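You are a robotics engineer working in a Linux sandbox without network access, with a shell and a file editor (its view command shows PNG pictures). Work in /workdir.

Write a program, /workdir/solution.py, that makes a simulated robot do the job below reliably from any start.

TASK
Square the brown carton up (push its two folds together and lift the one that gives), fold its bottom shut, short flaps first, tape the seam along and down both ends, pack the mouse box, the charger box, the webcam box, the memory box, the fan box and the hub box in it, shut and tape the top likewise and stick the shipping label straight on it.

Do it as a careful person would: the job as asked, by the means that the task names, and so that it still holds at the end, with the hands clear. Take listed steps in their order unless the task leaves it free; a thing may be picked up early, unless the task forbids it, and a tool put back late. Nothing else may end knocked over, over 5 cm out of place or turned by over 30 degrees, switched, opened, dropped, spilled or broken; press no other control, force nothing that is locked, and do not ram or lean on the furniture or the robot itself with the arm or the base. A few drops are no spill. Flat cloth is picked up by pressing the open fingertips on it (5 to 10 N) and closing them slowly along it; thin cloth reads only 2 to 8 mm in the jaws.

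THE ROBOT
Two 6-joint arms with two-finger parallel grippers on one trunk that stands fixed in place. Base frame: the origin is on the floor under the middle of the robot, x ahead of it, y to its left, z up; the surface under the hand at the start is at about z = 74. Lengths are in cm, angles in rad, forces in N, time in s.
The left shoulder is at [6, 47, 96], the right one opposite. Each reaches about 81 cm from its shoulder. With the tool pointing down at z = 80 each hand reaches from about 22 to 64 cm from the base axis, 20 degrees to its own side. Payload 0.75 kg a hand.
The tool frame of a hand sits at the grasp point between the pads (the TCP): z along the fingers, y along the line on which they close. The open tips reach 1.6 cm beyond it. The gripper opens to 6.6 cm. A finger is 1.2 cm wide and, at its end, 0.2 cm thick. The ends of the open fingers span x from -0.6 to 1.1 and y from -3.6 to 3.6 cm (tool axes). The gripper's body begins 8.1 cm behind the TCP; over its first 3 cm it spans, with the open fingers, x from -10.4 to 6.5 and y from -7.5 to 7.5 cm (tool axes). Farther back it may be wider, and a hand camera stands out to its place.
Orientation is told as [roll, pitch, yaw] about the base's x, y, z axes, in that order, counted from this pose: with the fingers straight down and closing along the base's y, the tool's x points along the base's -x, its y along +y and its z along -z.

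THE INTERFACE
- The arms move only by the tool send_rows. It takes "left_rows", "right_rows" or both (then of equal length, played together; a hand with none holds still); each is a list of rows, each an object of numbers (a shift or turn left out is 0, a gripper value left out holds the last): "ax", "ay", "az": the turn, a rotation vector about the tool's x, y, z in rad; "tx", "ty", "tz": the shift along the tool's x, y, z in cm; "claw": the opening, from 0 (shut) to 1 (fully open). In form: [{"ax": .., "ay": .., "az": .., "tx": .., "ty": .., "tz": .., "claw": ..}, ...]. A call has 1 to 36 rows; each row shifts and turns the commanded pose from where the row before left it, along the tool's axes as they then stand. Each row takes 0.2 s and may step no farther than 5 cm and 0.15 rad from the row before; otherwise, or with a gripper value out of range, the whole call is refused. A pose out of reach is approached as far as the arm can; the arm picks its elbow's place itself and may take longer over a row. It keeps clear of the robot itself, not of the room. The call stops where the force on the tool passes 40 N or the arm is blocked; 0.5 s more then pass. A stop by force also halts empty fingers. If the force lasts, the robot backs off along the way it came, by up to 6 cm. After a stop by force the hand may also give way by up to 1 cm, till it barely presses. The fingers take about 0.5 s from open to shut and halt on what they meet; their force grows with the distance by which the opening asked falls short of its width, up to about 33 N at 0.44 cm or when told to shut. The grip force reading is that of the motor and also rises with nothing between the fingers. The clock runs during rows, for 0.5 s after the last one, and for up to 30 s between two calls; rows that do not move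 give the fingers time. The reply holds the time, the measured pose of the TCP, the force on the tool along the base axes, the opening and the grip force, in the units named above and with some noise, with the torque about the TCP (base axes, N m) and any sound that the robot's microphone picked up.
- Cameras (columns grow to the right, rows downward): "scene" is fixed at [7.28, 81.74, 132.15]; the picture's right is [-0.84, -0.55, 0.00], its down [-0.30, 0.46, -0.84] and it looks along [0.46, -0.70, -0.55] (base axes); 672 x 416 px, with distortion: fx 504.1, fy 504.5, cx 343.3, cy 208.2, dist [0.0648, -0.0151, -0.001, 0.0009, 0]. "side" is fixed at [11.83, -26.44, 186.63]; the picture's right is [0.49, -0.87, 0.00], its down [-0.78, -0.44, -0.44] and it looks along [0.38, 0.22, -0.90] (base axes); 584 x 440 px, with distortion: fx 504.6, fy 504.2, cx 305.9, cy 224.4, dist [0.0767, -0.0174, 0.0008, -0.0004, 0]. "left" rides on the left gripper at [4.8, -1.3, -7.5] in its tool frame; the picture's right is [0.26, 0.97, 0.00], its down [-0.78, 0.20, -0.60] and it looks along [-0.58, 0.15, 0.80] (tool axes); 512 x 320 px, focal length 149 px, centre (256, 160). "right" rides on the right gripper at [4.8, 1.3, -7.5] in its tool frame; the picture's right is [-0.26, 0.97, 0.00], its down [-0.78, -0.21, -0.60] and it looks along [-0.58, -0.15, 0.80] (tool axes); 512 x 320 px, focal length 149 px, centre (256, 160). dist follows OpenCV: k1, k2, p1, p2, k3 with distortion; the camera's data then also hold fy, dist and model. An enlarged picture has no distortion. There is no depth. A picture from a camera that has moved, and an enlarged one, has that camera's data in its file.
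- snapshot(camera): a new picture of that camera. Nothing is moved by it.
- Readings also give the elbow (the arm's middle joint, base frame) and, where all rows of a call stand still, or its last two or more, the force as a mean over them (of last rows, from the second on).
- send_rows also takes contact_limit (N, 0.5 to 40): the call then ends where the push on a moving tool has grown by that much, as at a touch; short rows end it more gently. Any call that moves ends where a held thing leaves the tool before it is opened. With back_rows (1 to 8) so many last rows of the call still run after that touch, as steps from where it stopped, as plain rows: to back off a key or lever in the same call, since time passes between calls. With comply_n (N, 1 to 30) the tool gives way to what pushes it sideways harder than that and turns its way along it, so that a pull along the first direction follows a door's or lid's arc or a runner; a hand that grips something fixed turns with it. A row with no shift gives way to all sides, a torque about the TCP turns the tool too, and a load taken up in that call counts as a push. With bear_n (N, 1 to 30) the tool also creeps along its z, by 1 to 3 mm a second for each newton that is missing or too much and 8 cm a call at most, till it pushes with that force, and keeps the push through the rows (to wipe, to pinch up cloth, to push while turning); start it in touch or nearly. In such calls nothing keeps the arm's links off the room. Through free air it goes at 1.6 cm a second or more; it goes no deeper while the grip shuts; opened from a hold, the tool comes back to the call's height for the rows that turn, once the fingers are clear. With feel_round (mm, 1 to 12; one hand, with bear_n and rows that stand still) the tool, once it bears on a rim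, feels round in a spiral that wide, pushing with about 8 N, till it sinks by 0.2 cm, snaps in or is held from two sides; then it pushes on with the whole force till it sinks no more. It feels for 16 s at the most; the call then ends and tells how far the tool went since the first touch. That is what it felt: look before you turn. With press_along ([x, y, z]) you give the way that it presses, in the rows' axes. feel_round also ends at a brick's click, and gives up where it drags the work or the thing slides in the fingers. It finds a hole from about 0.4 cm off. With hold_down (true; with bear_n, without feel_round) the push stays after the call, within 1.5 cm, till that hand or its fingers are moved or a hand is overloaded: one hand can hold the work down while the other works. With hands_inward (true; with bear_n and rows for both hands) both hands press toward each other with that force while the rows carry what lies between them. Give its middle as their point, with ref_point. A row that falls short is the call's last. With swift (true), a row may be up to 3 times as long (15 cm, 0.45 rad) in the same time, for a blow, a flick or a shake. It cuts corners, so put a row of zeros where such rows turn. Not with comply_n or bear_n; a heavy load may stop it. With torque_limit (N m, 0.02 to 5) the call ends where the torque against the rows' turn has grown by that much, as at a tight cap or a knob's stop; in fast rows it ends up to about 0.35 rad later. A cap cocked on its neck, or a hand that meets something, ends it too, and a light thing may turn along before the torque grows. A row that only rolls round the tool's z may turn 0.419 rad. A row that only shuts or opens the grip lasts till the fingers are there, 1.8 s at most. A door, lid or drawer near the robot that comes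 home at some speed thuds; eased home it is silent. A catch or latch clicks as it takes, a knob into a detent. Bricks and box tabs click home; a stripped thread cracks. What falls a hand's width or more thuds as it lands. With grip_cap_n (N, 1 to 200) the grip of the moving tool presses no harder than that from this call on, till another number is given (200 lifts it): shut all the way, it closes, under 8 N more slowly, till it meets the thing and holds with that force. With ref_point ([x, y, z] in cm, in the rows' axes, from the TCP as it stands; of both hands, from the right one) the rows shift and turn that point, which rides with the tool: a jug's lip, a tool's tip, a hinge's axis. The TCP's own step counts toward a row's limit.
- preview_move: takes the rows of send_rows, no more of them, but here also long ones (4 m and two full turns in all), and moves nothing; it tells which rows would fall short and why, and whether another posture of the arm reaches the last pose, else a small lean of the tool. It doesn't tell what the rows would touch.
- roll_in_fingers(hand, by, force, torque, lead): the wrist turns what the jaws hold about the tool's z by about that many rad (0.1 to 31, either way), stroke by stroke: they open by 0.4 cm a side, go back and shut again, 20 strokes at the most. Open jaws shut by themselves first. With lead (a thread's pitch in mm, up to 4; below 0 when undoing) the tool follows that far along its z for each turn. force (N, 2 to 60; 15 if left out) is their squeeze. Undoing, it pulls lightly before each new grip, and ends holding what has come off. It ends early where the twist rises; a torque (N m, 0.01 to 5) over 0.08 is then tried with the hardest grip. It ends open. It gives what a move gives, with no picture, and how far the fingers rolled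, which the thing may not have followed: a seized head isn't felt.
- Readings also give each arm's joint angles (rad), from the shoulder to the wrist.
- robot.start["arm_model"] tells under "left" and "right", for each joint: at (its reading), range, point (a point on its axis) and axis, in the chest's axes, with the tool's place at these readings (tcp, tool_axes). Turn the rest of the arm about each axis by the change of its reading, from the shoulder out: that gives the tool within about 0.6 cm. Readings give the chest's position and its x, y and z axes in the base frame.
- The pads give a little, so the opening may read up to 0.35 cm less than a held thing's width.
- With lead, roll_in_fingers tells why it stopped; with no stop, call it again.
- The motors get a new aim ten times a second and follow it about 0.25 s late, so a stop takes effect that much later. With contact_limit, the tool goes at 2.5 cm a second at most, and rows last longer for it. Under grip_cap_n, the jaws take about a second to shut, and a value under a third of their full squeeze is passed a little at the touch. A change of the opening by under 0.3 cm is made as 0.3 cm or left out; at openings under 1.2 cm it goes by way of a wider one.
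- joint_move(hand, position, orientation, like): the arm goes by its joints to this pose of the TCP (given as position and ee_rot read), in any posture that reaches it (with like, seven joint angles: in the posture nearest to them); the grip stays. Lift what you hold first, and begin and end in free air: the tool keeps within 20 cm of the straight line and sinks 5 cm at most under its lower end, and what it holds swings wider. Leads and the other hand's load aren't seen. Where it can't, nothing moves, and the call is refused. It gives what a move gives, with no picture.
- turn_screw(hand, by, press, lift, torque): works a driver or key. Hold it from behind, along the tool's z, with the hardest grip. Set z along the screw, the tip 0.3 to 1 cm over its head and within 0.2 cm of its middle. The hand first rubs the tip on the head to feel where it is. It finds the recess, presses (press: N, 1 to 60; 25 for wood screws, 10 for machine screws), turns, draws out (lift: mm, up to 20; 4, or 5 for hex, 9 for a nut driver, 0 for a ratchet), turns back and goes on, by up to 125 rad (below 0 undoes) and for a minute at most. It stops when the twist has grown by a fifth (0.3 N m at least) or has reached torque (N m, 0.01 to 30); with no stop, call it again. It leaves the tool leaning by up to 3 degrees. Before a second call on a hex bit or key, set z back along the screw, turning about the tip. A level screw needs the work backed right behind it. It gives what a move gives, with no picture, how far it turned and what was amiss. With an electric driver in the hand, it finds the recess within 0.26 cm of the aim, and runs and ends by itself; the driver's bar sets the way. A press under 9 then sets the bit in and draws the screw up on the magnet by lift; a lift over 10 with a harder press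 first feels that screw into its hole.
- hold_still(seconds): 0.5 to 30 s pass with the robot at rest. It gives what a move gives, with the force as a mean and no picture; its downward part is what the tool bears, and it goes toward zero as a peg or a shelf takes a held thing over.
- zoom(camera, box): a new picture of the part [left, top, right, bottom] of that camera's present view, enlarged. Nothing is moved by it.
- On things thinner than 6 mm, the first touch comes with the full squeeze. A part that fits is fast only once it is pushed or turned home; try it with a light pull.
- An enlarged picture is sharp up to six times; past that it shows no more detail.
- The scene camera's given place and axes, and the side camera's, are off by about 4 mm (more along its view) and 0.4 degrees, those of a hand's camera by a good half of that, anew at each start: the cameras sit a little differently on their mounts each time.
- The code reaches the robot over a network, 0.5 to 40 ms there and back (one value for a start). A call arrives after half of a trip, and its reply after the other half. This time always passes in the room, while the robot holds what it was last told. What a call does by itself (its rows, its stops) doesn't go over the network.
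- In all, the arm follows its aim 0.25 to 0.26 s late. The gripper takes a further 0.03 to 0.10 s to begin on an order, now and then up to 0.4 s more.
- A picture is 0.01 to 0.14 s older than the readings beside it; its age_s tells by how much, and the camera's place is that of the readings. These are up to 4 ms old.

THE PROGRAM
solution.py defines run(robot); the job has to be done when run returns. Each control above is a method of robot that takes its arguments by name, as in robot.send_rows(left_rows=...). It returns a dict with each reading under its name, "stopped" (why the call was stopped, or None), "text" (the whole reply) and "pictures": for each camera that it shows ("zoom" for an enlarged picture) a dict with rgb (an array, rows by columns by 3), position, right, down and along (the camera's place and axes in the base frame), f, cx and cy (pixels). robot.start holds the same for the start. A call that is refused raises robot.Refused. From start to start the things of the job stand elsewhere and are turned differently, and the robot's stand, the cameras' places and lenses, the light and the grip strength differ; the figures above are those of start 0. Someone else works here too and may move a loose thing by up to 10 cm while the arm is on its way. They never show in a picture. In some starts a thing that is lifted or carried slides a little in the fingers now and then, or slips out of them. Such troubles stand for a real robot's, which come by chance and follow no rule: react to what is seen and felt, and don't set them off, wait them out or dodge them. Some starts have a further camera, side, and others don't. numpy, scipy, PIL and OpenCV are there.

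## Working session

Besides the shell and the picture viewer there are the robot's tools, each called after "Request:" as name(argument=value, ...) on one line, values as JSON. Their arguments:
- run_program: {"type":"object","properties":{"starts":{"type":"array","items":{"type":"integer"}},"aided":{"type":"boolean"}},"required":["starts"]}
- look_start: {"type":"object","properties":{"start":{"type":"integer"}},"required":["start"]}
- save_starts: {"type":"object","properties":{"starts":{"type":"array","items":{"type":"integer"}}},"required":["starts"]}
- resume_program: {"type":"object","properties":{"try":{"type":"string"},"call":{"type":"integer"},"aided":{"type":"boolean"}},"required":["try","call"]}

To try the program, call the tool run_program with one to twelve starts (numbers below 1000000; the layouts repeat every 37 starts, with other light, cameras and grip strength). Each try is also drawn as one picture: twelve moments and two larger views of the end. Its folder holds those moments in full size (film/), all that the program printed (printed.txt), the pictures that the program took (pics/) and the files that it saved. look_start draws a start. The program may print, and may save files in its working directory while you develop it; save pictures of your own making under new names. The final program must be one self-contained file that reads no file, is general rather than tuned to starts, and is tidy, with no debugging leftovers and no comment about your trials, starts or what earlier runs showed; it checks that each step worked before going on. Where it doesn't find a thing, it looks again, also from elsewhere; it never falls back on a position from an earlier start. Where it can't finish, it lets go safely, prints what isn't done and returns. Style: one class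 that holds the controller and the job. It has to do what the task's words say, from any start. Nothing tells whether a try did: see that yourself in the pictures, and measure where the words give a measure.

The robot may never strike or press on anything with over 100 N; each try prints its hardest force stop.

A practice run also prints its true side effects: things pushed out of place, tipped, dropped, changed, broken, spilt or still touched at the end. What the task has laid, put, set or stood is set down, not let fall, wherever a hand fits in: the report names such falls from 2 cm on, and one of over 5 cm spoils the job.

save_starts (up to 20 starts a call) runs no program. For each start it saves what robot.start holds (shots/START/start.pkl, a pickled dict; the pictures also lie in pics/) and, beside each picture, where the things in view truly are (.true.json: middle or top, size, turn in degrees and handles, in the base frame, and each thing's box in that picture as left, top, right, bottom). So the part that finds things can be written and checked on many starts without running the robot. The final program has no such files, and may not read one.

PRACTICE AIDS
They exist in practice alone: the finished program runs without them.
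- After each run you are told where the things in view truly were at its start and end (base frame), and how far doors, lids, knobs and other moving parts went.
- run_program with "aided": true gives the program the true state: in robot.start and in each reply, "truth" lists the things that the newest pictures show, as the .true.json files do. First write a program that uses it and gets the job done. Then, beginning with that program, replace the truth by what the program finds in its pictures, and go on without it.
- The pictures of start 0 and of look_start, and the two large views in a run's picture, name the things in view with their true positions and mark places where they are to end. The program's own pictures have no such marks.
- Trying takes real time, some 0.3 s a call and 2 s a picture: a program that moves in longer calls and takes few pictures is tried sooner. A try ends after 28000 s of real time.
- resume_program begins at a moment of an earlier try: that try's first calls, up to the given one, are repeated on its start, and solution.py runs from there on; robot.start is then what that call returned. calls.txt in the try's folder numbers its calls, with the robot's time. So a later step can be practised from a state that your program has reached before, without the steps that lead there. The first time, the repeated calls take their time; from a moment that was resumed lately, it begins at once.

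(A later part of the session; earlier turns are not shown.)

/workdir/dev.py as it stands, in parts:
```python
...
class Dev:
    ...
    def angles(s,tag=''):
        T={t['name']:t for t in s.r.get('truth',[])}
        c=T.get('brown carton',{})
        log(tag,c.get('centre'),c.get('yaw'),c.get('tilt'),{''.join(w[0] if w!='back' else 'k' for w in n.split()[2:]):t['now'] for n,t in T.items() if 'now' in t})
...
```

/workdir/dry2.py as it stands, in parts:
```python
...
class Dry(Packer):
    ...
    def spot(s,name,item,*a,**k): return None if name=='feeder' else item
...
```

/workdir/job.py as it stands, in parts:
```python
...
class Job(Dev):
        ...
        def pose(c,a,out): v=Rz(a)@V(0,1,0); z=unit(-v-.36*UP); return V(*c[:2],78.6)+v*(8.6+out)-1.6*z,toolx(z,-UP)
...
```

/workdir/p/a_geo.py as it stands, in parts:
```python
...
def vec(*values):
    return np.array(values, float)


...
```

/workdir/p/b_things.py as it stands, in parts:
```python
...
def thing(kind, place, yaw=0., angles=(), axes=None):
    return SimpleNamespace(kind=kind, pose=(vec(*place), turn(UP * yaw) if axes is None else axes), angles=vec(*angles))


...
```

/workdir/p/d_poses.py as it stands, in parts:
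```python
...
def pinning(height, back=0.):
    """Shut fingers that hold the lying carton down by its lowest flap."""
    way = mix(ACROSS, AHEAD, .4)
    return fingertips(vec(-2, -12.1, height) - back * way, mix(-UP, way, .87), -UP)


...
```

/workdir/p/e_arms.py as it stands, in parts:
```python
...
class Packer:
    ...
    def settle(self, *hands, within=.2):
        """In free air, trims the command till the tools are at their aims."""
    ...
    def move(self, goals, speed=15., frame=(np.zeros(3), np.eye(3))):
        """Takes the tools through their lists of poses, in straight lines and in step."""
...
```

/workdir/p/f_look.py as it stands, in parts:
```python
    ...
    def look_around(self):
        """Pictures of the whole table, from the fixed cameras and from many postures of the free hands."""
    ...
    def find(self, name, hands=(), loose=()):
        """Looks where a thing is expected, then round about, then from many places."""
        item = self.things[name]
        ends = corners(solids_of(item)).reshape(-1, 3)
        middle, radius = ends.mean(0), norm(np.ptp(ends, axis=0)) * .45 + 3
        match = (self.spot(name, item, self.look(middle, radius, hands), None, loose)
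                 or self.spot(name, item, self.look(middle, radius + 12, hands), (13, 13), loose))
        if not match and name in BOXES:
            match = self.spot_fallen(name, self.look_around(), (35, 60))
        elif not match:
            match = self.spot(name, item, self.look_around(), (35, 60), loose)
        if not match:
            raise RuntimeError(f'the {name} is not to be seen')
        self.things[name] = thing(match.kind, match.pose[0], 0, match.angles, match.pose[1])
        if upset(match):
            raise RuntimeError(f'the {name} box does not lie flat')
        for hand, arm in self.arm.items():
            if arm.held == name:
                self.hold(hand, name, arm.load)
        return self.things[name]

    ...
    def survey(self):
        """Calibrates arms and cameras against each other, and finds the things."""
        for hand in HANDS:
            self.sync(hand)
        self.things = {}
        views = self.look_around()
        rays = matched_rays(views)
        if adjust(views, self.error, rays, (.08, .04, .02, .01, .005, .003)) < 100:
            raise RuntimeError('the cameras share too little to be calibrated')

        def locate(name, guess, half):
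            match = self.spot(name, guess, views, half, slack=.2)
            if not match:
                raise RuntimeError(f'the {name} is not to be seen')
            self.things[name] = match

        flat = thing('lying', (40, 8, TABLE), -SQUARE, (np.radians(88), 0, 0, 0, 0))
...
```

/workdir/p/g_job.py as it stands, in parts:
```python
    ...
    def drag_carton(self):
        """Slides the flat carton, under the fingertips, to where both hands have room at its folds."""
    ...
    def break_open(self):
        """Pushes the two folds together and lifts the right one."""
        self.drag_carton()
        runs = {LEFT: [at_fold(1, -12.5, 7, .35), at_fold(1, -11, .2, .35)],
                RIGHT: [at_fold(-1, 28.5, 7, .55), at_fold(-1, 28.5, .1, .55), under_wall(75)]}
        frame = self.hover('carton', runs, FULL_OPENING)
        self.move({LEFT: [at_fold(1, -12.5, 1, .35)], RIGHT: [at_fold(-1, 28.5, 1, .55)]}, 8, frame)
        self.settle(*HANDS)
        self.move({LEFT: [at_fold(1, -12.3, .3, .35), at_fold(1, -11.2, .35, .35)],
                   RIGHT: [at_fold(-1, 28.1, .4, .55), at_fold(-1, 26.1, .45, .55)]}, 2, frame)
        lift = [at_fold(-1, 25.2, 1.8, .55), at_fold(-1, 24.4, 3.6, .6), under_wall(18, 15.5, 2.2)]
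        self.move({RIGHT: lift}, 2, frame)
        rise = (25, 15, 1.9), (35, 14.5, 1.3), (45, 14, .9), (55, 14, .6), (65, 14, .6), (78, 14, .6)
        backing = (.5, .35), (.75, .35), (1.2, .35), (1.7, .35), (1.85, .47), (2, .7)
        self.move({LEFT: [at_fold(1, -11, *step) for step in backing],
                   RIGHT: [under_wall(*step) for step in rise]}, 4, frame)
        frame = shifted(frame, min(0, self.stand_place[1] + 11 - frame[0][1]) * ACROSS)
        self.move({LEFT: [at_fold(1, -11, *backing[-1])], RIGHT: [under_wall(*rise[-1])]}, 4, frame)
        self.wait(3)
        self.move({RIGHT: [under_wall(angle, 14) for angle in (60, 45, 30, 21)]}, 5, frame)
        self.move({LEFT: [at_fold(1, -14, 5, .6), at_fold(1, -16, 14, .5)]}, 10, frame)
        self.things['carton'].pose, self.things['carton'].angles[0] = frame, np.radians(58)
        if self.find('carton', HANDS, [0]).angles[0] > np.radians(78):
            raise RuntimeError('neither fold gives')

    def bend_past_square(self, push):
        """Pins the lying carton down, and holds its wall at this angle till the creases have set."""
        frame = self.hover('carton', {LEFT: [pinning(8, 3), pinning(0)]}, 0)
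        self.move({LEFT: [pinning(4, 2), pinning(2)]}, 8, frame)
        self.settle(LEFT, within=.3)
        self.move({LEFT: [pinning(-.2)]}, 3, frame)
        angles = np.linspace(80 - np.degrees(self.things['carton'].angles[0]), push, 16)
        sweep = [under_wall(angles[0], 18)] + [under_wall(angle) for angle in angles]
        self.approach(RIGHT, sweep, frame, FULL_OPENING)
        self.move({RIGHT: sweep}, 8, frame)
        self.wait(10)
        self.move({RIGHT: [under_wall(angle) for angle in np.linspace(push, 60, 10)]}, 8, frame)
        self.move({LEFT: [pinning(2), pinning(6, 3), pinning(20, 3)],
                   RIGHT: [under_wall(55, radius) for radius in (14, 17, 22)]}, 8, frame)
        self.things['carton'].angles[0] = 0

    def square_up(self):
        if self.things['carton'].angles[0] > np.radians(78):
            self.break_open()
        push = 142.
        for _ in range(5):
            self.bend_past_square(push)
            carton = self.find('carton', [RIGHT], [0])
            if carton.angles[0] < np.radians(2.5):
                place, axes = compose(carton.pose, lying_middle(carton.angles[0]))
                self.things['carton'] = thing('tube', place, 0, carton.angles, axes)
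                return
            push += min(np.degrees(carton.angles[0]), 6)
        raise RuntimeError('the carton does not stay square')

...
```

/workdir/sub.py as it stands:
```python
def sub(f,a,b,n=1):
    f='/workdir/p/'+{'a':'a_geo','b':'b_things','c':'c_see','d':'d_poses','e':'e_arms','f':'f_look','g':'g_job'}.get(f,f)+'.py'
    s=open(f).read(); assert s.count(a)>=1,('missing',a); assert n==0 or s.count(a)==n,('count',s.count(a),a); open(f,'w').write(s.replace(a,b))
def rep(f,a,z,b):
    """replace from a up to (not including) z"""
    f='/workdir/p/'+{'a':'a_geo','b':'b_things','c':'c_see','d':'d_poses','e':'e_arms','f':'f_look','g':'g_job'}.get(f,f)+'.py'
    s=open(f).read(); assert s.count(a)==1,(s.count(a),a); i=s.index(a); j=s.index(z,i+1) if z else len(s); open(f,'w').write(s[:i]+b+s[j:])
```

View /workdir/v/m.png

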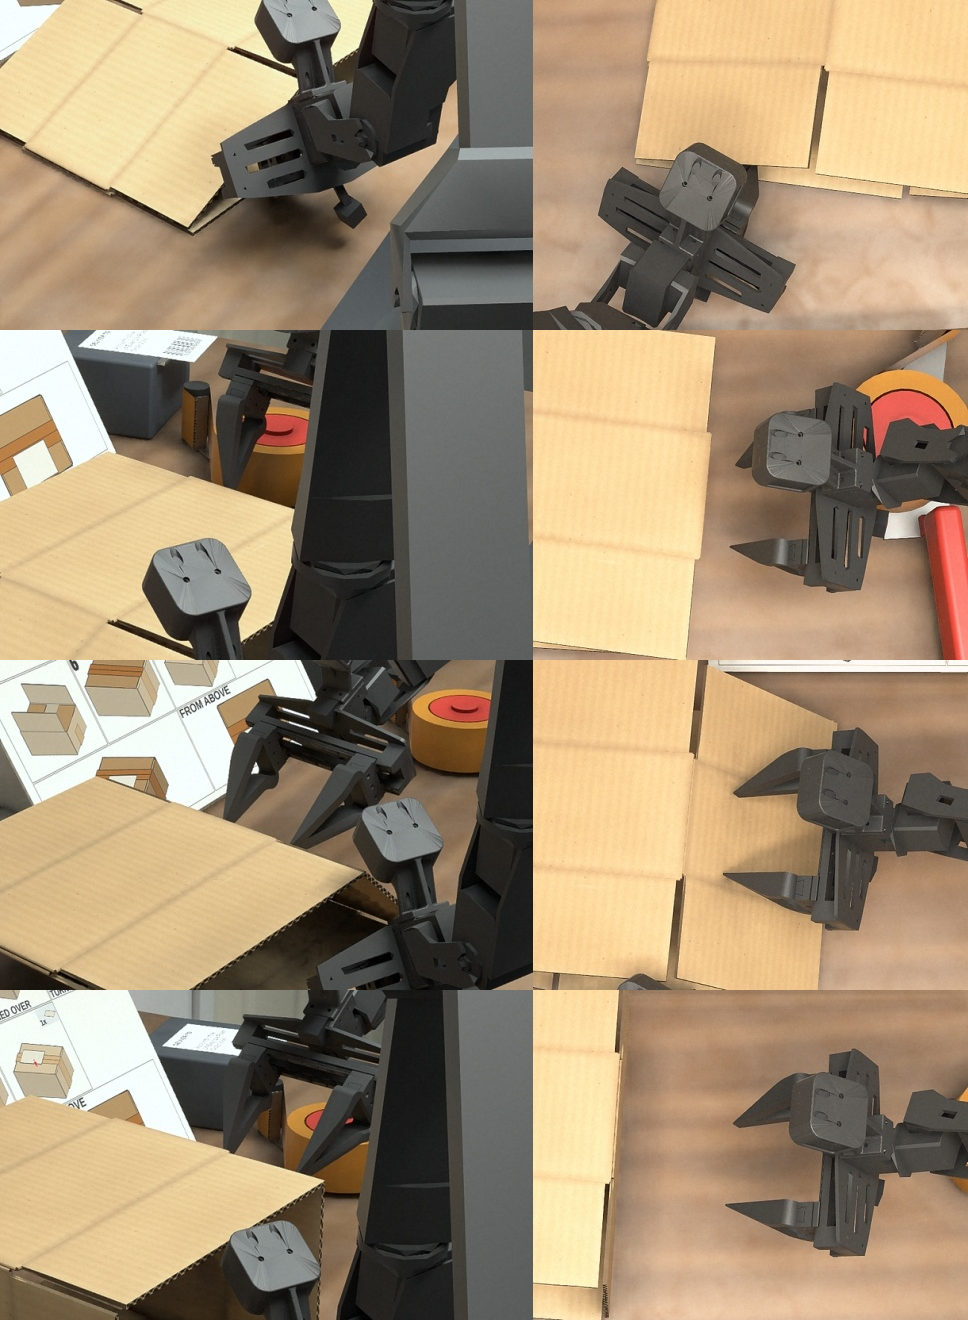

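```bash
cd /workdir && sed -n 348,417p p/g_job.py; sed -n 778,890p p/g_job.py
```

```text
    def pinch(self, hand):
        """Takes the tube by the flap of its left wall."""
        side = SIDE[hand]
        frame = self.hover('carton', {hand: [pinching(side, 5.5), pinching(side)]}, 5)
        self.move({hand: [pinching(side, 3)]}, 10, frame)
        self.settle(hand)
        self.move({hand: [pinching(side)]}, 6, frame)
        self.grip_flap(hand)

    def grip_flap(self, hand):
        self.grip(hand, 0)
        if not .1 < self.width(hand) < .6:
            raise RuntimeError('the flap is not in the fingers')
        self.hold(hand, 'carton')

    def let_go_of_flap(self, hand):
        self.release(hand, 4.6)
        self.move({hand: [compose(self.aim(hand), (-6 * UP, np.eye(3)))]}, 10)

    def carry_tube(self, hand, poses):
        self.move({hand: [compose(pose, pinching(SIDE[hand])) for pose in poses[:-1]]}, 8)
        self.move({hand: [compose(poses[-1], pinching(SIDE[hand]))]}, 4)

    def stand_up(self):
        self.park(LEFT)
        self.pinch(RIGHT)
        place, axes = self.things['carton'].pose
        standing = self.stand_place + (TABLE + REST_HEIGHT['tube'] + .1) * UP, turn(-UP * SQUARE)
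        halfway = at_height((place + standing[0]) / 2, 92), axes @ turn(-.5 * AHEAD)
        self.carry_tube(RIGHT, [(place + 4 * UP, axes), halfway, shifted(standing, 4 * UP), standing])
        self.let_go_of_flap(RIGHT)
        self.things['carton'].pose = shifted(standing, -.1 * UP)
        self.find('carton', [RIGHT], [0])

    def fold_short_flap(self, hand):
        """Bends a short flap of the tube in, so far that it stays shut, while the other hand holds the tube."""
        side, index = SIDE[hand], 2 if hand == LEFT else 1
        out = -side * AHEAD
        start = shifted(at_short_corner(side, 0, 6.8, 6.55), 1.5 * out)
        for push in 161, 165, 168:
            sweep = [at_short_corner(side, *step) for step in ((50, 6.3), (70, 5.5), (90,), (115,), (135,), (push,))]
            frame = self.things['carton'].pose
            self.approach(hand, [shifted(start, 6 * UP + 1.5 * out), start] + sweep, frame, 0)
            self.move({hand: [start]}, 12, frame)
            self.settle(hand)
            self.move({hand: [at_short_corner(side, angle, 6.8, 6.55) for angle in (0, 25)]}, 3, frame)
            self.move({hand: sweep}, 8, frame)
            self.wait(16)
            self.move({hand: [at_short_corner(side, *step) for step in ((120,), (90,), (40,), (15, 12))]}, 10, frame)
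            self.things['carton'].angles[index] = np.radians(87)
            if self.find('carton', [hand], [0, index]).angles[index] > np.radians(82):
                return
        raise RuntimeError('a short flap does not stay down')

    def fold_bottom_short_flaps(self):
        self.pinch(RIGHT)
        self.fold_short_flap(LEFT)
        self.let_go_of_flap(RIGHT)
        self.park(RIGHT)
        self.pinch(LEFT)
        self.fold_short_flap(RIGHT)
        self.park(RIGHT)
        place = self.things['carton'].pose[0]
        poses = [(place + 1.5 * UP, turn(UP * np.radians(yaw))) for yaw in (-90, -60, -30, 0)]
        end = at_height(self.tape_place, TABLE + REST_HEIGHT['tube']), poses[-1][1]
        self.carry_tube(LEFT, poses + [shifted(end, 1.5 * UP), end])
        self.let_go_of_flap(LEFT)
        self.things['carton'].pose = self.carton_home = end
        self.find('carton', [LEFT], [0])

            raise RuntimeError('the label does not lie straight on the carton')

    # ------------------------------------------------------------ the whole job

    def steps(self):
        return [('find the things', self.survey),
                ('make room', self.make_room),
                ('square the carton up', self.square_up),
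                ('stand it up', self.stand_up),
                ('fold the short bottom flaps', self.fold_bottom_short_flaps),
                ('shut and tape the bottom', self.tape_seam),
                ('turn the carton over', self.turn_over),
                ('spread its long flaps', self.spread_long_flaps),
                *((f'pack the {name} box', functools.partial(self.pack, name)) for name in PACKING),
                ('fold the short top flaps', self.fold_top_short_flaps),
                ('push the carton to the tape gun', self.shove_to_tape_place),
                ('shut and tape the top', self.tape_seam),
                ('peel the label off', self.peel_label),
                ('lay it on the carton', self.lay_label),
                ('press it down', self.press_label),
                ('take the hands away', functools.partial(self.park, *HANDS))]

    def back_off(self, hand):
        """Stops pressing on what the hand may touch, and draws it back: along its fingers if it can, then upward."""
        if norm(self.lag(hand)) > .6:
            self.move({hand: [shifted(self.aim(hand), min(2 * norm(self.lag(hand)), 4) * unit(self.lag(hand)))]}, 6)
        for rise in 0, 4:
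            pose = self.aim(hand)
            for way in rise * UP - 5 * pose[1][:, 2], 3 * UP - 3 * pose[1][:, 2], 5 * UP:
                if self.track(hand, straight(pose, shifted(pose, way), 4), self.arm[hand].wish):
                    self.move({hand: [shifted(pose, way)]}, 6)
                    break

    def free_hand(self, hand):
        """Puts down what the hand holds, or looks where it has fallen, and draws the hand back."""
        name, width = self.arm[hand].held, self.width(hand)
        if name == 'gun' and width > 1.5:
            self.back_off(hand)
            return self.put_gun_back()
        if name in BOXES and width > 1.5:
            self.back_off(hand)
            return self.set_box_down(hand)
        if name == 'carton' and width > .1:
            lowest = corners(solids_of(self.things[name]))[..., 2].min()
            self.move({hand: [shifted(self.aim(hand), (TABLE - lowest) * UP)]}, 4)
        if name or width > .1:
            self.release(hand, min(FULL_OPENING, width + 1.5))
        self.back_off(hand)
        if name not in (None, 'carton'):
            self.find_fallen(name, hand)

    def fetch_carton(self):
        """Slides a carton that has been pushed aside back to its place, if one of its flaps can be taken."""
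        carton, home = self.things['carton'], self.carton_home
        others = np.vstack([TABLE_TOP, PLATFORM, self.solids('carton')])
        for lean, index, hand, flip in itertools.product((0, .45, -.45, .85, -.85), range(1, 5), HANDS, (1, -1)):
            clear, grasp = (round_flap(index, carton.angles, lean, flip, back) for back in (6, 0))
            run = [clear, grasp] + [compose(inverse(carton.pose), compose(home, pose)) for pose in (grasp, clear)]
            poses = [compose(carton.pose, pose) for pose in run]
            points = np.array([hand_points(pose, 3) for pose in poses])
            room = min(gap_between(np.vstack(points), others), gap_between(np.vstack(points[:2]), solids_of(carton)))
            if room > .6 and self.posture(hand, poses) is not None:
                frame = self.hover('carton', {hand: run}, 3)
                self.move({hand: [grasp]}, 4, frame)
                self.grip_flap(hand)
                self.move({hand: [self.holding(hand, home)]}, 4)
                self.let_go_of_flap(hand)
                self.find('carton', [hand], [index])
                return self.park(hand)

    def recover(self):
        """Takes the hands away and looks at the carton anew; long flaps that are not taped have sprung up."""
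        for hand in LEFT, RIGHT:
            self.free_hand(hand)
        self.park(*HANDS)
        if 'carton' not in self.things:
            return
        carton = self.things['carton']
        if not self.tape_on_seam:
            carton.angles[3:] = np.minimum(carton.angles[3:], .7)
        loose = [0] if carton.kind == 'lying' else () if self.tape_on_seam else range(1, 5)
        place, axes = self.find('carton', loose=loose).pose
        if self.carton_home and (norm(place - self.carton_home[0]) > 2.5 or abs(heading(axes[:, 0])) > .09):
            self.fetch_carton()
        for name in [name for name, item in self.things.items() if upset(item) and not self.in_carton(name)]:
            self.lay_flat(name)

    def attempt(self, *actions):
        """Whether the actions went through."""
        try:
            for action in actions:
                action()
        except Exception as trouble:
            print('Trouble:', trouble)
            return False
        return True

    def work(self):
        steps = self.steps()
        for done, (_, step) in enumerate(steps):
            if not self.attempt(step) and not any(self.attempt(self.recover, step) for _ in range(RETRIES)):
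                self.attempt(self.recover)
                return print('Not done:', '; '.join(title for title, _ in steps[done:]))


def run(robot):
    Packer(robot).work()
```

```bash
cd /workdir && grep -n "def best_match" -A32 p/c_see.py; grep -n "def falls" -A22 p/*.py; grep -n "def carton_solids\|def shape" -A42 p/b_things.py | head -90
```

```text
233:def best_match(item, views, others, freedom, half=None):
234-    """The thing as the pictures show it, near its own place or, with a half size, in a field round that."""
235-    images = [evidence(view, item, others) for view in views]
236-    radius, little = 2.5 if item.kind in BOXES else 4, np.radians(np.arange(-16, 17, 4))
237-
238-    def rated(match):
239-        match.colour = search(match, views, images, 0, [0])[1]
240-        match.rating = match.quality + match.colour / 2
241-        return match.rating + .06 * (half is None and norm(match.pose[0] - item.pose[0]) < .7)
242-
243-    def guesses():
244-        if half is None:
245-            yield from (item, search(item, views, images, radius, little)[0])
246-        for place in () if half is None else spots(item, views, images, *half):
247-            near = [i for i, view in enumerate(views) if within(view, project(view, place))] or [0]
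248-            some = [views[i] for i in near], [images[i] for i in near]
249-            guess = thing(item.kind, place, 0, item.angles, item.pose[1])
250-            guess = search(guess, *some, 2 * radius, ALL_ROUND if item.kind == 'gun' else HALF_ROUND)[0]
251-            yield search(guess, *some, radius, little)[0]
252-
253-    matches = []
254-    for count, guess in enumerate(guesses(), 1):
255-        matches = sorted(matches + [fit(guess, views, others, freedom)], key=rated)[-1:]
256-        if count >= 3 and matches[0].rating > 1.1:
257-            break
258-    return max(matches + [polished(match, views, others, freedom) for match in matches], key=rated, default=None)
259-
260-
261-# ---------------------------------------------------------------- calibration
262-
263-CALIBRATION_POSTURES = np.array([PARK, (-.18, .11, 2.12, 1.65, 1.09, 1.41), (1.04, .9, .57, -.32, 2.02, .35),
264-                                 (.92, -.7, 2.8, -1.78, .63, -.44), (1.11, .8, .62, -.9, 1.55, -2.23),
265-                                 (.08, .31, 1.61, .48, 1.46, -1.15), (1.38, .47, 1.72, 1.66, -1.16, 1.22)])
p/b_things.py:72:def falls(item):
p/b_things.py-73-    """The ways in which a thing may have come to lie: level at several heights, a box also on edge or aslant."""
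p/b_things.py-74-    kind, place = item.kind, item.pose[0]
p/b_things.py-75-    rest = TABLE + (BOXES[kind][2] / 2 if kind in BOXES else REST_HEIGHT[kind])
p/b_things.py-76-    ways = [thing(kind, at_height(place, rest + rise), heading(item.pose[1][:, 0])) for rise in (0, .9, 3.2, 4.5)]
p/b_things.py-77-    for angle, axis in itertools.product((SQUARE, .5, -.5), (AHEAD, ACROSS) if kind in BOXES else ()):
p/b_things.py-78-        axes = turn(angle * axis)
p/b_things.py-79-        ways.append(thing(kind, at_height(place, TABLE + BOXES[kind] @ np.abs(axes[2]) / 2), axes=axes))
p/b_things.py-80-    return ways
p/b_things.py-81-
p/b_things.py-82-
p/b_things.py-83-def upset(item):
p/b_things.py-84-    """Whether it is a box that does not lie flat."""
p/b_things.py-85-    return item.kind in BOXES and abs(item.pose[1][2, 2]) < .985
p/b_things.py-86-
p/b_things.py-87-
p/b_things.py-88-def nudged(item, by):
p/b_things.py-89-    """The thing shifted and turned along its own axes, with its angles changed."""
p/b_things.py-90-    place, axes = compose(item.pose, (by[:3], turn(by[3:6])))
p/b_things.py-91-    return thing(item.kind, place, angles=item.angles + by[6:], axes=axes)
p/b_things.py-92-
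p/b_things.py-93-
19:def carton_solids(angles, lower):
20-    """Walls and flaps round the carton's middle: x along the long walls, z along the tube."""
21-    across = mix(ACROSS, AHEAD, angles[0])
22-    walls = ((HALF_LENGTH * AHEAD, across, HALF_WIDTH, SHORT_HINGE),
23-             (-HALF_LENGTH * AHEAD, -across, HALF_WIDTH, SHORT_HINGE),
24-             (HALF_WIDTH * across, -AHEAD, HALF_LENGTH, LONG_HINGE),
25-             (-HALF_WIDTH * across, AHEAD, HALF_LENGTH, LONG_HINGE))
26-    solids = []
27-    for (middle, along, half, hinge), upper in zip(walls, angles[1:]):
28-        out = np.cross(along, UP)
29-        solids.append(block((0, -half, -hinge), (CARD, half, hinge), (middle, axes_from(UP, out))))
30-        for up, angle in ((UP, upper), (-UP, lower)):
31-            pose = middle + CARD / 2 * out + hinge * up, axes_from(mix(up, -out, angle), mix(out, up, angle))
32-            solids.append(block((-CARD / 2, .2 - half, 0), (CARD / 2, half - .2, FLAP), pose))
33-    return np.array(solids)
34-
35-
36-def lying_middle(shear):
37-    """The pose of the tube in the axes of the wall that it lies on."""
38-    return HALF_WIDTH * mix(UP, AHEAD, shear) + (CARD + .05) * UP, turn(AHEAD * SQUARE)
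39-
40-
41-def drum(middle, radius, half):
42-    return [block((-.96 * radius, -.27 * radius, -half), (.96 * radius, .27 * radius, half), (middle, turn(UP * angle)))
43-            for angle in np.arange(6) * np.pi / 6]
44-
45-
46:def shape(kind, angles):
47-    """A thing's solids and edges in its own axes, and those of the solids that have its colour."""
48-    if kind == 'gun':
49-        handle = np.array([block((-15.3, -2.65, -1.55), (-2.6, -.75, 1.55))])
50-        painted = np.vstack([handle, drum(ROLL, 5.4, 2.4)])
51-        rings = (ROLL + 2.4 * UP, 5.4), (ROLL - 2.4 * UP, 5.4), (ROLL + 2.45 * UP, 3.8), (ROLLER + 2.7 * UP, 1.1, 8)
52-        edges = np.vstack([box_edges(handle)] + [ring_edges(*ring) for ring in rings])
53-        return np.vstack([painted, drum(ROLLER, 1.2, 2.7)[::2]]), edges, painted
54-    if kind == 'feeder':
55-        solids = np.array([block(-LABEL / 2, LABEL / 2), block((-2.4, -5.95, -7.5), (8.4, 5.95, -.2))])
56-        return solids, box_edges(solids), solids[:1]
57-    if kind == 'label':
58-        solids = np.array([block(-LABEL / 2, LABEL / 2)])
59-    elif kind in BOXES:
60-        solids = np.array([block(-BOXES[kind] / 2, BOXES[kind] / 2)])
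61-    else:
62-        solids = carton_solids(angles, SQUARE if kind == 'crate' else 0)
63-    if kind == 'lying':
64-        solids = placed(solids, lying_middle(angles[0]))
65-    return solids, box_edges(solids, 2.5 if len(solids) == 1 else 4), solids
66-
67-
68-def solids_of(item):
69-    return placed(shape(item.kind, item.angles)[0], item.pose)
70-
71-
72-def falls(item):
73-    """The ways in which a thing may have come to lie: level at several heights, a box also on edge or aslant."""
74-    kind, place = item.kind, item.pose[0]
75-    rest = TABLE + (BOXES[kind][2] / 2 if kind in BOXES else REST_HEIGHT[kind])
76-    ways = [thing(kind, at_height(place, rest + rise), heading(item.pose[1][:, 0])) for rise in (0, .9, 3.2, 4.5)]
77-    for angle, axis in itertools.product((SQUARE, .5, -.5), (AHEAD, ACROSS) if kind in BOXES else ()):
78-        axes = turn(angle * axis)
79-        ways.append(thing(kind, at_height(place, TABLE + BOXES[kind] @ np.abs(axes[2]) / 2), axes=axes))
80-    return ways
81-
82-
83-def upset(item):
84-    """Whether it is a box that does not lie flat."""
85-    return item.kind in BOXES and abs(item.pose[1][2, 2]) < .985
86-
87-
88-def nudged(item, by):
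```

```bash
cd /workdir && cat > /tmp/e.py <<'E'
from sub import *
sub('b','''def upset(item):''','''def shearings(item):
    """The thing as it is known; a lying carton also as it may be, opened more or less far."""
    shears = np.radians((88, 66, 44, 22, 0)) if item.kind == 'lying' else ()
    return [item] + [thing(item.kind, item.pose[0], 0, (shear, 0, 0, 0, 0), item.pose[1]) for shear in shears]


def upset(item):''')
sub('f','''            match = self.spot(name, item, self.look_around(), (35, 60), loose)
''','''            views = self.look_around()
            matches = (self.spot(name, guess, views, (35, 60), loose) for guess in shearings(item))
            match = max(filter(None, matches), key=lambda match: match.rating, default=None)
''')
sub('g','''        """Pushes the two folds together and lifts the right one."""
        self.drag_carton()
''','''        """Pushes the two folds together and lifts the right one, then brings the carton nearer to the right arm."""
''')
sub('g','''        self.things['carton'].pose, self.things['carton'].angles[0] = frame, np.radians(58)
''','''        carton = self.things['carton']
        carton.pose, carton.angles[0] = frame, min(carton.angles[0], np.radians(58))
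''')
sub('g','''            self.break_open()
        push = 142.''','''            self.drag_carton()
        self.break_open()
        push = 142.''')
sub('g','''                return
            push += min''','''                return
            if carton.angles[0] > np.radians(20):
                break
            push += min''')
sub('g','''        self.move({LEFT: [pinning(4, 2), pinning(2)]}, 8, frame)
        self.settle(LEFT, within=.3)
        self.move({LEFT: [pinning(-.2)]}, 3, frame)
''','''        self.move({LEFT: [pinning(4, 2.5), pinning(2, .6)]}, 8, frame)
        self.settle(LEFT, within=.3)
        self.move({LEFT: [pinning(1.3), pinning(-.2)]}, 3, frame)
''')
sub('g','''{LEFT: [pinning(8, 3), pinning(0)]}''','''{LEFT: [pinning(8, 3.6), pinning(0)]}''')
sub('g','''pinning(6, 3), pinning(20, 3)]''','''pinning(6, 3.6), pinning(20, 3.6)]''')
sub('d','vec(-2, -12.1, height)','vec(-1.8, -11.5, height)')
E
PYTHONPATH=. python3 /tmp/e.py; cat x/rec.py x/rec0.py; grep -n "def thing" -A6 p/b_things.py; ./build state=/workdir/runs/122_start340/e263.pkl from=2 to=4 pre=rec0 v=1
```

```text
s.carton_home=(at_height(s.packing_place,79.2) if OPT['from']<15 and OPT['from']>5 else at_height(s.tape_place,s.things['carton'].pose[0][2])),np.eye(3)
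s.recover()
s.recover()
15:def thing(kind, place, yaw=0., angles=(), axes=None):
16-    return SimpleNamespace(kind=kind, pose=(vec(*place), turn(UP * yaw) if axes is None else axes), angles=vec(*angles))
17-
18-
19-def carton_solids(angles, lower):
20-    """Walls and flaps round the carton's middle: x along the long walls, z along the tube."""
21-    across = mix(ACROSS, AHEAD, angles[0])
```

Request:
resume_program(try="122_start340", call=263, aided=true)

```text
start 340: the program ran to its end; ended at 678 s after 121 calls; force stops 0; side effects: none; picture: runs/124_start340/film.png
truly, at the start (base frame, cm): brown carton middle [38.3, 10.3, 74.2], turned -70.0 degrees; mouse box middle [47.7, 34.4, 75.9], turned -76.0 degrees; brown carton inside top [34.1, 8.8, 82.3], turned -70.0 degrees; charger box middle [32.4, 45.8, 75.7], turned 35.0 degrees; webcam box middle [61.7, 29.8, 76.3], turned -133.0 degrees; memory box middle [44.0, 44.7, 75.0], turned -122.0 degrees; fan box middle [53.6, 48.4, 75.2], turned -87.0 degrees; hub box middle [60.6, 19.7, 75.2], turned -98.0 degrees; shipping label middle [61.9, -39.9, 81.5], turned -82.0 degrees; brown carton back bottom flap middle [35.1, -7.8, 75.1], turned to 0.0 degrees (shut 90.0, open 0.0); brown carton front bottom flap middle [29.7, 7.3, 74.2], turned to 0.0 degrees (shut 90.0, open 0.0); brown carton left bottom flap middle [29.1, 10.2, 74.8], turned to 0.0 degrees (shut 90.0, open 0.0); brown carton back wall middle [43.7, -4.8, 75.1], turned to 178.0 degrees (shut 90.0, open 0.0); brown carton left wall middle [37.3, 13.1, 74.8], turned to 2.0 degrees (shut 90.0, open 0.0); brown carton back top flap middle [52.3, -1.7, 75.1], turned to 0.0 degrees (shut 90.0, open 0.0); brown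 carton left top flap middle [45.6, 16.1, 74.8], turned to 0.0 degrees (shut 90.0, open 0.0)
truly, at the end (base frame, cm): brown carton middle [30.6, 2.6, 87.1], turned -90.0 degrees; mouse box middle [34.1, 58.4, 75.9], turned 0.0 degrees; brown carton inside top [38.8, 2.6, 91.6], turned -90.0 degrees; charger box middle [32.4, 45.8, 75.7], turned 35.0 degrees; webcam box middle [59.6, 55.6, 76.3], turned 61.0 degrees; memory box middle [44.0, 44.7, 75.0], turned -122.0 degrees; fan box middle [53.6, 48.4, 75.2], turned -87.0 degrees; hub box middle [43.2, 57.1, 75.2], turned -30.0 degrees; shipping label middle [61.9, -39.9, 81.5], turned -82.0 degrees; brown carton back bottom flap middle [46.8, 0.2, 96.3], turned to -0.1 degrees (shut 90.0, open 0.0); brown carton right bottom flap middle [38.7, -9.8, 95.9], turned to -0.0 degrees (shut 90.0, open 0.0); brown carton back wall middle [46.8, 0.2, 87.1], turned to 98.7 degrees (shut 90.0, open 0.0); brown carton right wall middle [38.7, -9.8, 87.1], turned to 81.3 degrees (shut 90.0, open 0.0); brown carton front bottom flap middle [30.6, 2.6, 96.3], turned to 0.0 degrees (shut 90.0, open 0.0); brown carton left bottom flap middle [38.7, 12.5, 95.9], turned to 0.7 degrees (shut 90.0, open 0.0); brown carton right top flap middle [38.7, -9.8, 78.4], turned to -0.0 degrees (shut 90.0, open 0.0)
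truly, parts that move: brown carton back bottom flap turns from 90 (shut) to 0 (open) degrees: 0 at the start, -2 to 1 on the way, -0.1 at the end; brown carton front bottom flap turns from 90 (shut) to 0 (open) degrees: 0 at the start, -1.2 to 0.3 on the way, 0 at the end; brown carton left bottom flap turns from 90 (shut) to 0 (open) degrees: 0 at the start, 0 to 2.4 on the way, 0.7 at the end; brown carton back wall turns from 90 (shut) to 0 (open) degrees: 178 at the start, 45 to 178 on the way, 98.7 at the end; brown carton left wall turns from 90 (shut) to 0 (open) degrees: 2 at the start, 2 to 92.2 on the way, 92.2 at the end; brown carton back top flap turns from 90 (shut) to 0 (open) degrees: 0 at the start, 0 to 0.1 on the way, 0.1 at the end; brown carton left top flap turns from 90 (shut) to 0 (open) degrees: 0 at the start, 0 to 0.1 on the way, 0.1 at the end; brown carton front top flap turns from 90 (shut) to 0 (open) degrees: 0 at the start, 0 to 0.2 on the way, 0.2 at the end
```

```bash
cd /workdir && grep -v "settle:\|travel:" runs/124_start340/log.txt | cut -c1-200 | head -60
```

```text
RECOVER 263
    . 264 t422 l [ 27.2  53.8 107.5] lag[-0.2 -0.1 -0. ] F[ 2.  2. -2.] w0.00 back_off:2167 free_hand:2189 recover:2215
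    . 265 t424 l [ 27.4  53.6 112.6] lag[-0.1 -0.1  0.1] F[-4. -2. -4.] w0.00 back_off:2172 free_hand:2189 recover:2215
    . 266 t426 l [ 27.5  53.5 121.5] lag[-0.1 -0.1 -0. ] F[-3.  0. -6.] w0.00 back_off:2172 free_hand:2189 recover:2215
    . 267 t427 r [ 28.4 -54.  106.8] lag[-0.1 -0.1  0.2] F[ 4. -1.  2.] w6.59 grip:1001 release:1009 free_hand:2188
    . 268 t429 r [ 28.4 -54.1 111.6] lag[-0.2 -0.1  0. ] F[-3. -0. -3.] w6.59 back_off:2172 free_hand:2189 recover:2215
    . 269 t431 r [ 28.4 -54.  120.5] lag[-0.2 -0.  -0.1] F[-4.  1. -5.] w6.59 back_off:2172 free_hand:2189 recover:2215
   273 MISS carton lying [44.33 11.46 74.  ] yaw -100.4 [21.  0.  0.  0.  0.] q0.41 c0.12 moved 1.0 | err [-4.07 -7.84 -0.2 ] -0.4 leb=1 | recover:2223 recover:2358 <module>:1
   275 MISS carton lying [45.53 14.01 74.  ] yaw 170.4 [11.  0.  0.  0.  0.] q0.48 c0.36 moved 1.8 | err [-2.87 -5.29 -0.2 ] 0.4 leb=1 | recover:2223 recover:2358 <module>:1
   329 MISS carton lying [ 81.12 -13.14  74.  ] yaw -159.6 [-1.  0.  0.  0.  0.] q0.34 c0.09 moved 44.2 | err [ 32.72 -32.44  -0.2 ] 30.4 bab=0 bat=0 baw=159 frb=0 leb=1 rib=-0 rit=-0 riw=21 | <genexp
   329 spot carton lying [48.28 19.36 74.  ] yaw -100.2 [69.  0.  0.  0.  0.] q0.76 c0.76 moved 7.9 | err [-0.12  0.06 -0.2 ] -0.2 bab=0 bat=0 baw=159 frb=0 leb=1 rib=-0 rit=-0 riw=21 | <genexpr>:1252
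   329 spot carton lying [48.29 19.35 74.  ] yaw -100.2 [69.  0.  0.  0.  0.] q0.76 c0.77 moved 7.8 | err [-0.11  0.05 -0.2 ] -0.2 bab=0 bat=0 baw=159 frb=0 leb=1 rib=-0 rit=-0 riw=21 | <genexpr>:1252
   329 MISS carton lying [51.37 15.63 74.  ] yaw 177.8 [43.  0.  0.  0.  0.] q0.22 c0.33 moved 7.3 | err [ 2.97 -3.67 -0.2 ] 7.8 bab=0 bat=0 baw=159 frb=0 leb=1 rib=-0 rit=-0 riw=21 | <genexpr>:1252 r
   329 MISS carton lying [44.79 19.83 74.  ] yaw -99.9 [10.  0.  0.  0.  0.] q0.34 c0.19 moved 7.6 | err [-3.61  0.53 -0.2 ] 0.1 bab=0 bat=0 baw=159 frb=0 leb=1 rib=-0 rit=-0 riw=21 | <genexpr>:1252 r
   329 MISS carton lying [ 81.12 -13.14  74.  ] yaw -159.6 [-1.  0.  0.  0.  0.] q0.34 c0.09 moved 44.2 | err [ 32.72 -32.44  -0.2 ] 30.4 bab=0 bat=0 baw=159 frb=0 leb=1 rib=-0 rit=-0 riw=21 | <genexp
STEP 2 square the carton up  call 329 t 537 real 155
   335 spot carton lying [48.29 19.37 74.  ] yaw -100.2 [69.  0.  0.  0.  0.] q0.82 c0.81 moved 0.0 | err [-0.11  0.07 -0.2 ] -0.2 bat=0 baw=159 frb=0 frt=0 leb=1 let=0 lew=21 rib=-0 rit=-0 riw=21 | h
    . 336 t579 l [50.6 32.2 76.5] lag[ 0.  -0.1  0. ] F[-1.  0.  2.] w6.59 r [42.9 -9.4 76.5] lag[-0.2  0.1  0.1] F[-4. -3.  2.] w6.59 break_open:1657 square_up:1696
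    . 339 t583 l [50.7 31.9 75.8] lag[ 0.3  1.  -0.1] F[-2.  9. 11.] w6.59 r [43.9 -7.3 75.9] lag[ 0.4 -0.2  0.1] F[ -5. -13.  14.] w6.59 break_open:1659 square_up:1696
    . 340 t586 r [43.9 -4.9 79.8] lag[ 0.  -0.1 -0.5] F[ 5.  4. -4.] w6.59 break_open:1662 square_up:1696
    . 341 t591 l [50.7 31.3 77.3] lag[0.3 0.1 0.1] F[-6.  0.  2.] w6.59 r [45.6  4.9 88.6] lag[-0.1 -0.1 -0.2] F[-5. -5.  1.] w6.59 break_open:1665 square_up:1696
    . 342 t594 l [50.6 22.8 77.4] lag[ 0.2 -0.1  0.2] F[-5.  2.  3.] w6.59 r [45.8 -3.7 88.5] lag[ 0.1 -0.3 -0.3] F[ 5.  4. -3.] w6.59 break_open:1668 square_up:1696
    . 344 t601 r [ 43.9 -13.8  80.5] lag[ 0.1 -0.1 -0. ] F[-0. -0.  2.] w6.59 break_open:1670 square_up:1696
    . 345 t603 l [51.6 27.6 89.3] lag[ 0.4  0.1 -0.1] F[-1. -1. -3.] w6.59 break_open:1671 square_up:1696
   349 spot carton lying [48.37 12.54 74.  ] yaw -100.4 [65.  0.  0.  0.  0.] q0.81 c0.74 moved 1.5 | err [-0.13  0.04 -0.2 ] -0.4 bab=0 bat=0 baw=155 leb=1 let=0 lew=25 rib=-0 rit=-0 riw=25 | break_o
   355 spot carton lying [48.36 12.56 74.  ] yaw -100.3 [65.  0.  0.  0.  0.] q0.86 c0.79 moved 0.0 | err [-0.14  0.06 -0.2 ] -0.3 bab=0 bat=0 baw=155 frb=0 leb=1 rib=-0 rit=-0 riw=25 | hover:1279 ben
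    . 356 t614 l [35.8 17.4 77.1] lag[0.  0.  0.1] F[-3.  3.  4.] w0.00 bend_past_square:1680 square_up:1699
    . 357 t616 l [36.9 16.6 75.9] lag[ 0.6 -0.5  1.1] F[-8.  8. 17.] w0.00 bend_past_square:1682 square_up:1699
    . 359 t624 r [48.3 10.4 84.1] lag[0.4 0.  1.1] F[ -7. -11.  10.] w6.59 bend_past_square:1686 square_up:1699
    . 361 t639 r [45.1 -5.9 86.4] lag[ 0.1 -0.  -0.2] F[ 6.  4. -3.] w6.59 bend_past_square:1688 square_up:1699
    . 362 t642 l [33.3 18.8 94.8] lag[-0.  -0.2 -0.2] F[ 1. -1. -2.] w0.00 r [ 43.9 -11.9  93. ] lag[-0.1 -0.  -0.3] F[ 5.  4. -2.] w6.59 bend_past_square:1689 square_up:1699
   365 spot carton lying [50.04 14.74 74.  ] yaw -98.8 [-2.  0.  0.  0.  0.] q0.85 c0.68 moved 2.8 | err [-0.16  0.14 -0.2 ] 0.2 bab=0 baw=88 frb=-0 frt=0 leb=1 lew=92 rib=-0 rit=-0 riw=92 | square_up
STEP 3 stand it up  call 365 t 642 real 205
   371 spot carton tube [50.12 15.   82.34] yaw -98.8 [-2.  0.  0.  0.  0.] q0.84 c0.66 moved 0.0 | err [-0.12  0.11  0.  ] 0.2 bab=0 bat=0 baw=88 frb=-0 leb=1 lew=92 rib=-0 rit=-0 riw=92 | hover:1279
    . 372 t661 r [35.6 11.7 91.4] lag[0.  0.2 0.2] F[-2. -5.  3.] w5.00 pinch:1716 stand_up:1737
    . 376 t665 r [38.  12.9 90.5] lag[-0.3  0.1  0. ] F[-2. -8.  3.] w5.00 pinch:1718 stand_up:1737
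    . 377 t667 r [38.1 12.9 90.5] lag[-0.1  0.1  0. ] F[-2. -5.  3.] w0.25 grip:1001 grip_flap:1722 pinch:1719
    . 378 t672 r [ 46.5  -4.1 102.3] lag[ 0.  -0.1 -0.3] F[-8. -5. -4.] w0.25 carry_tube:1732 stand_up:1741
    . 379 t674 r [46.7 -4.  98.9] lag[0.3 0.  0.3] F[ 5.  3. 13.] w0.25 carry_tube:1733 stand_up:1741
    . 380 t676 r [46.7 -4.  98.9] lag[0.3 0.  0.3] F[-1. -0. -1.] w4.65 grip:1001 release:1009 let_go_of_flap:1728
    . 381 t678 r [ 46.4  -7.3 103.3] lag[-0.   0.1 -0.2] F[ 1. -0. -3.] w4.65 let_go_of_flap:1729 stand_up:1742
   384 spot carton tube [38.59  1.45 87.1 ] yaw -89.8 [9. 0. 0. 0. 0.] q0.91 c0.61 moved 1.5 | err [-0.07  0.05  0.  ] 0.2 bab=-0 bat=0 baw=99 frb=0 leb=1 rib=-0 rit=-0 riw=81 | stand_up:1744
END call 384 t 678 real 222
```

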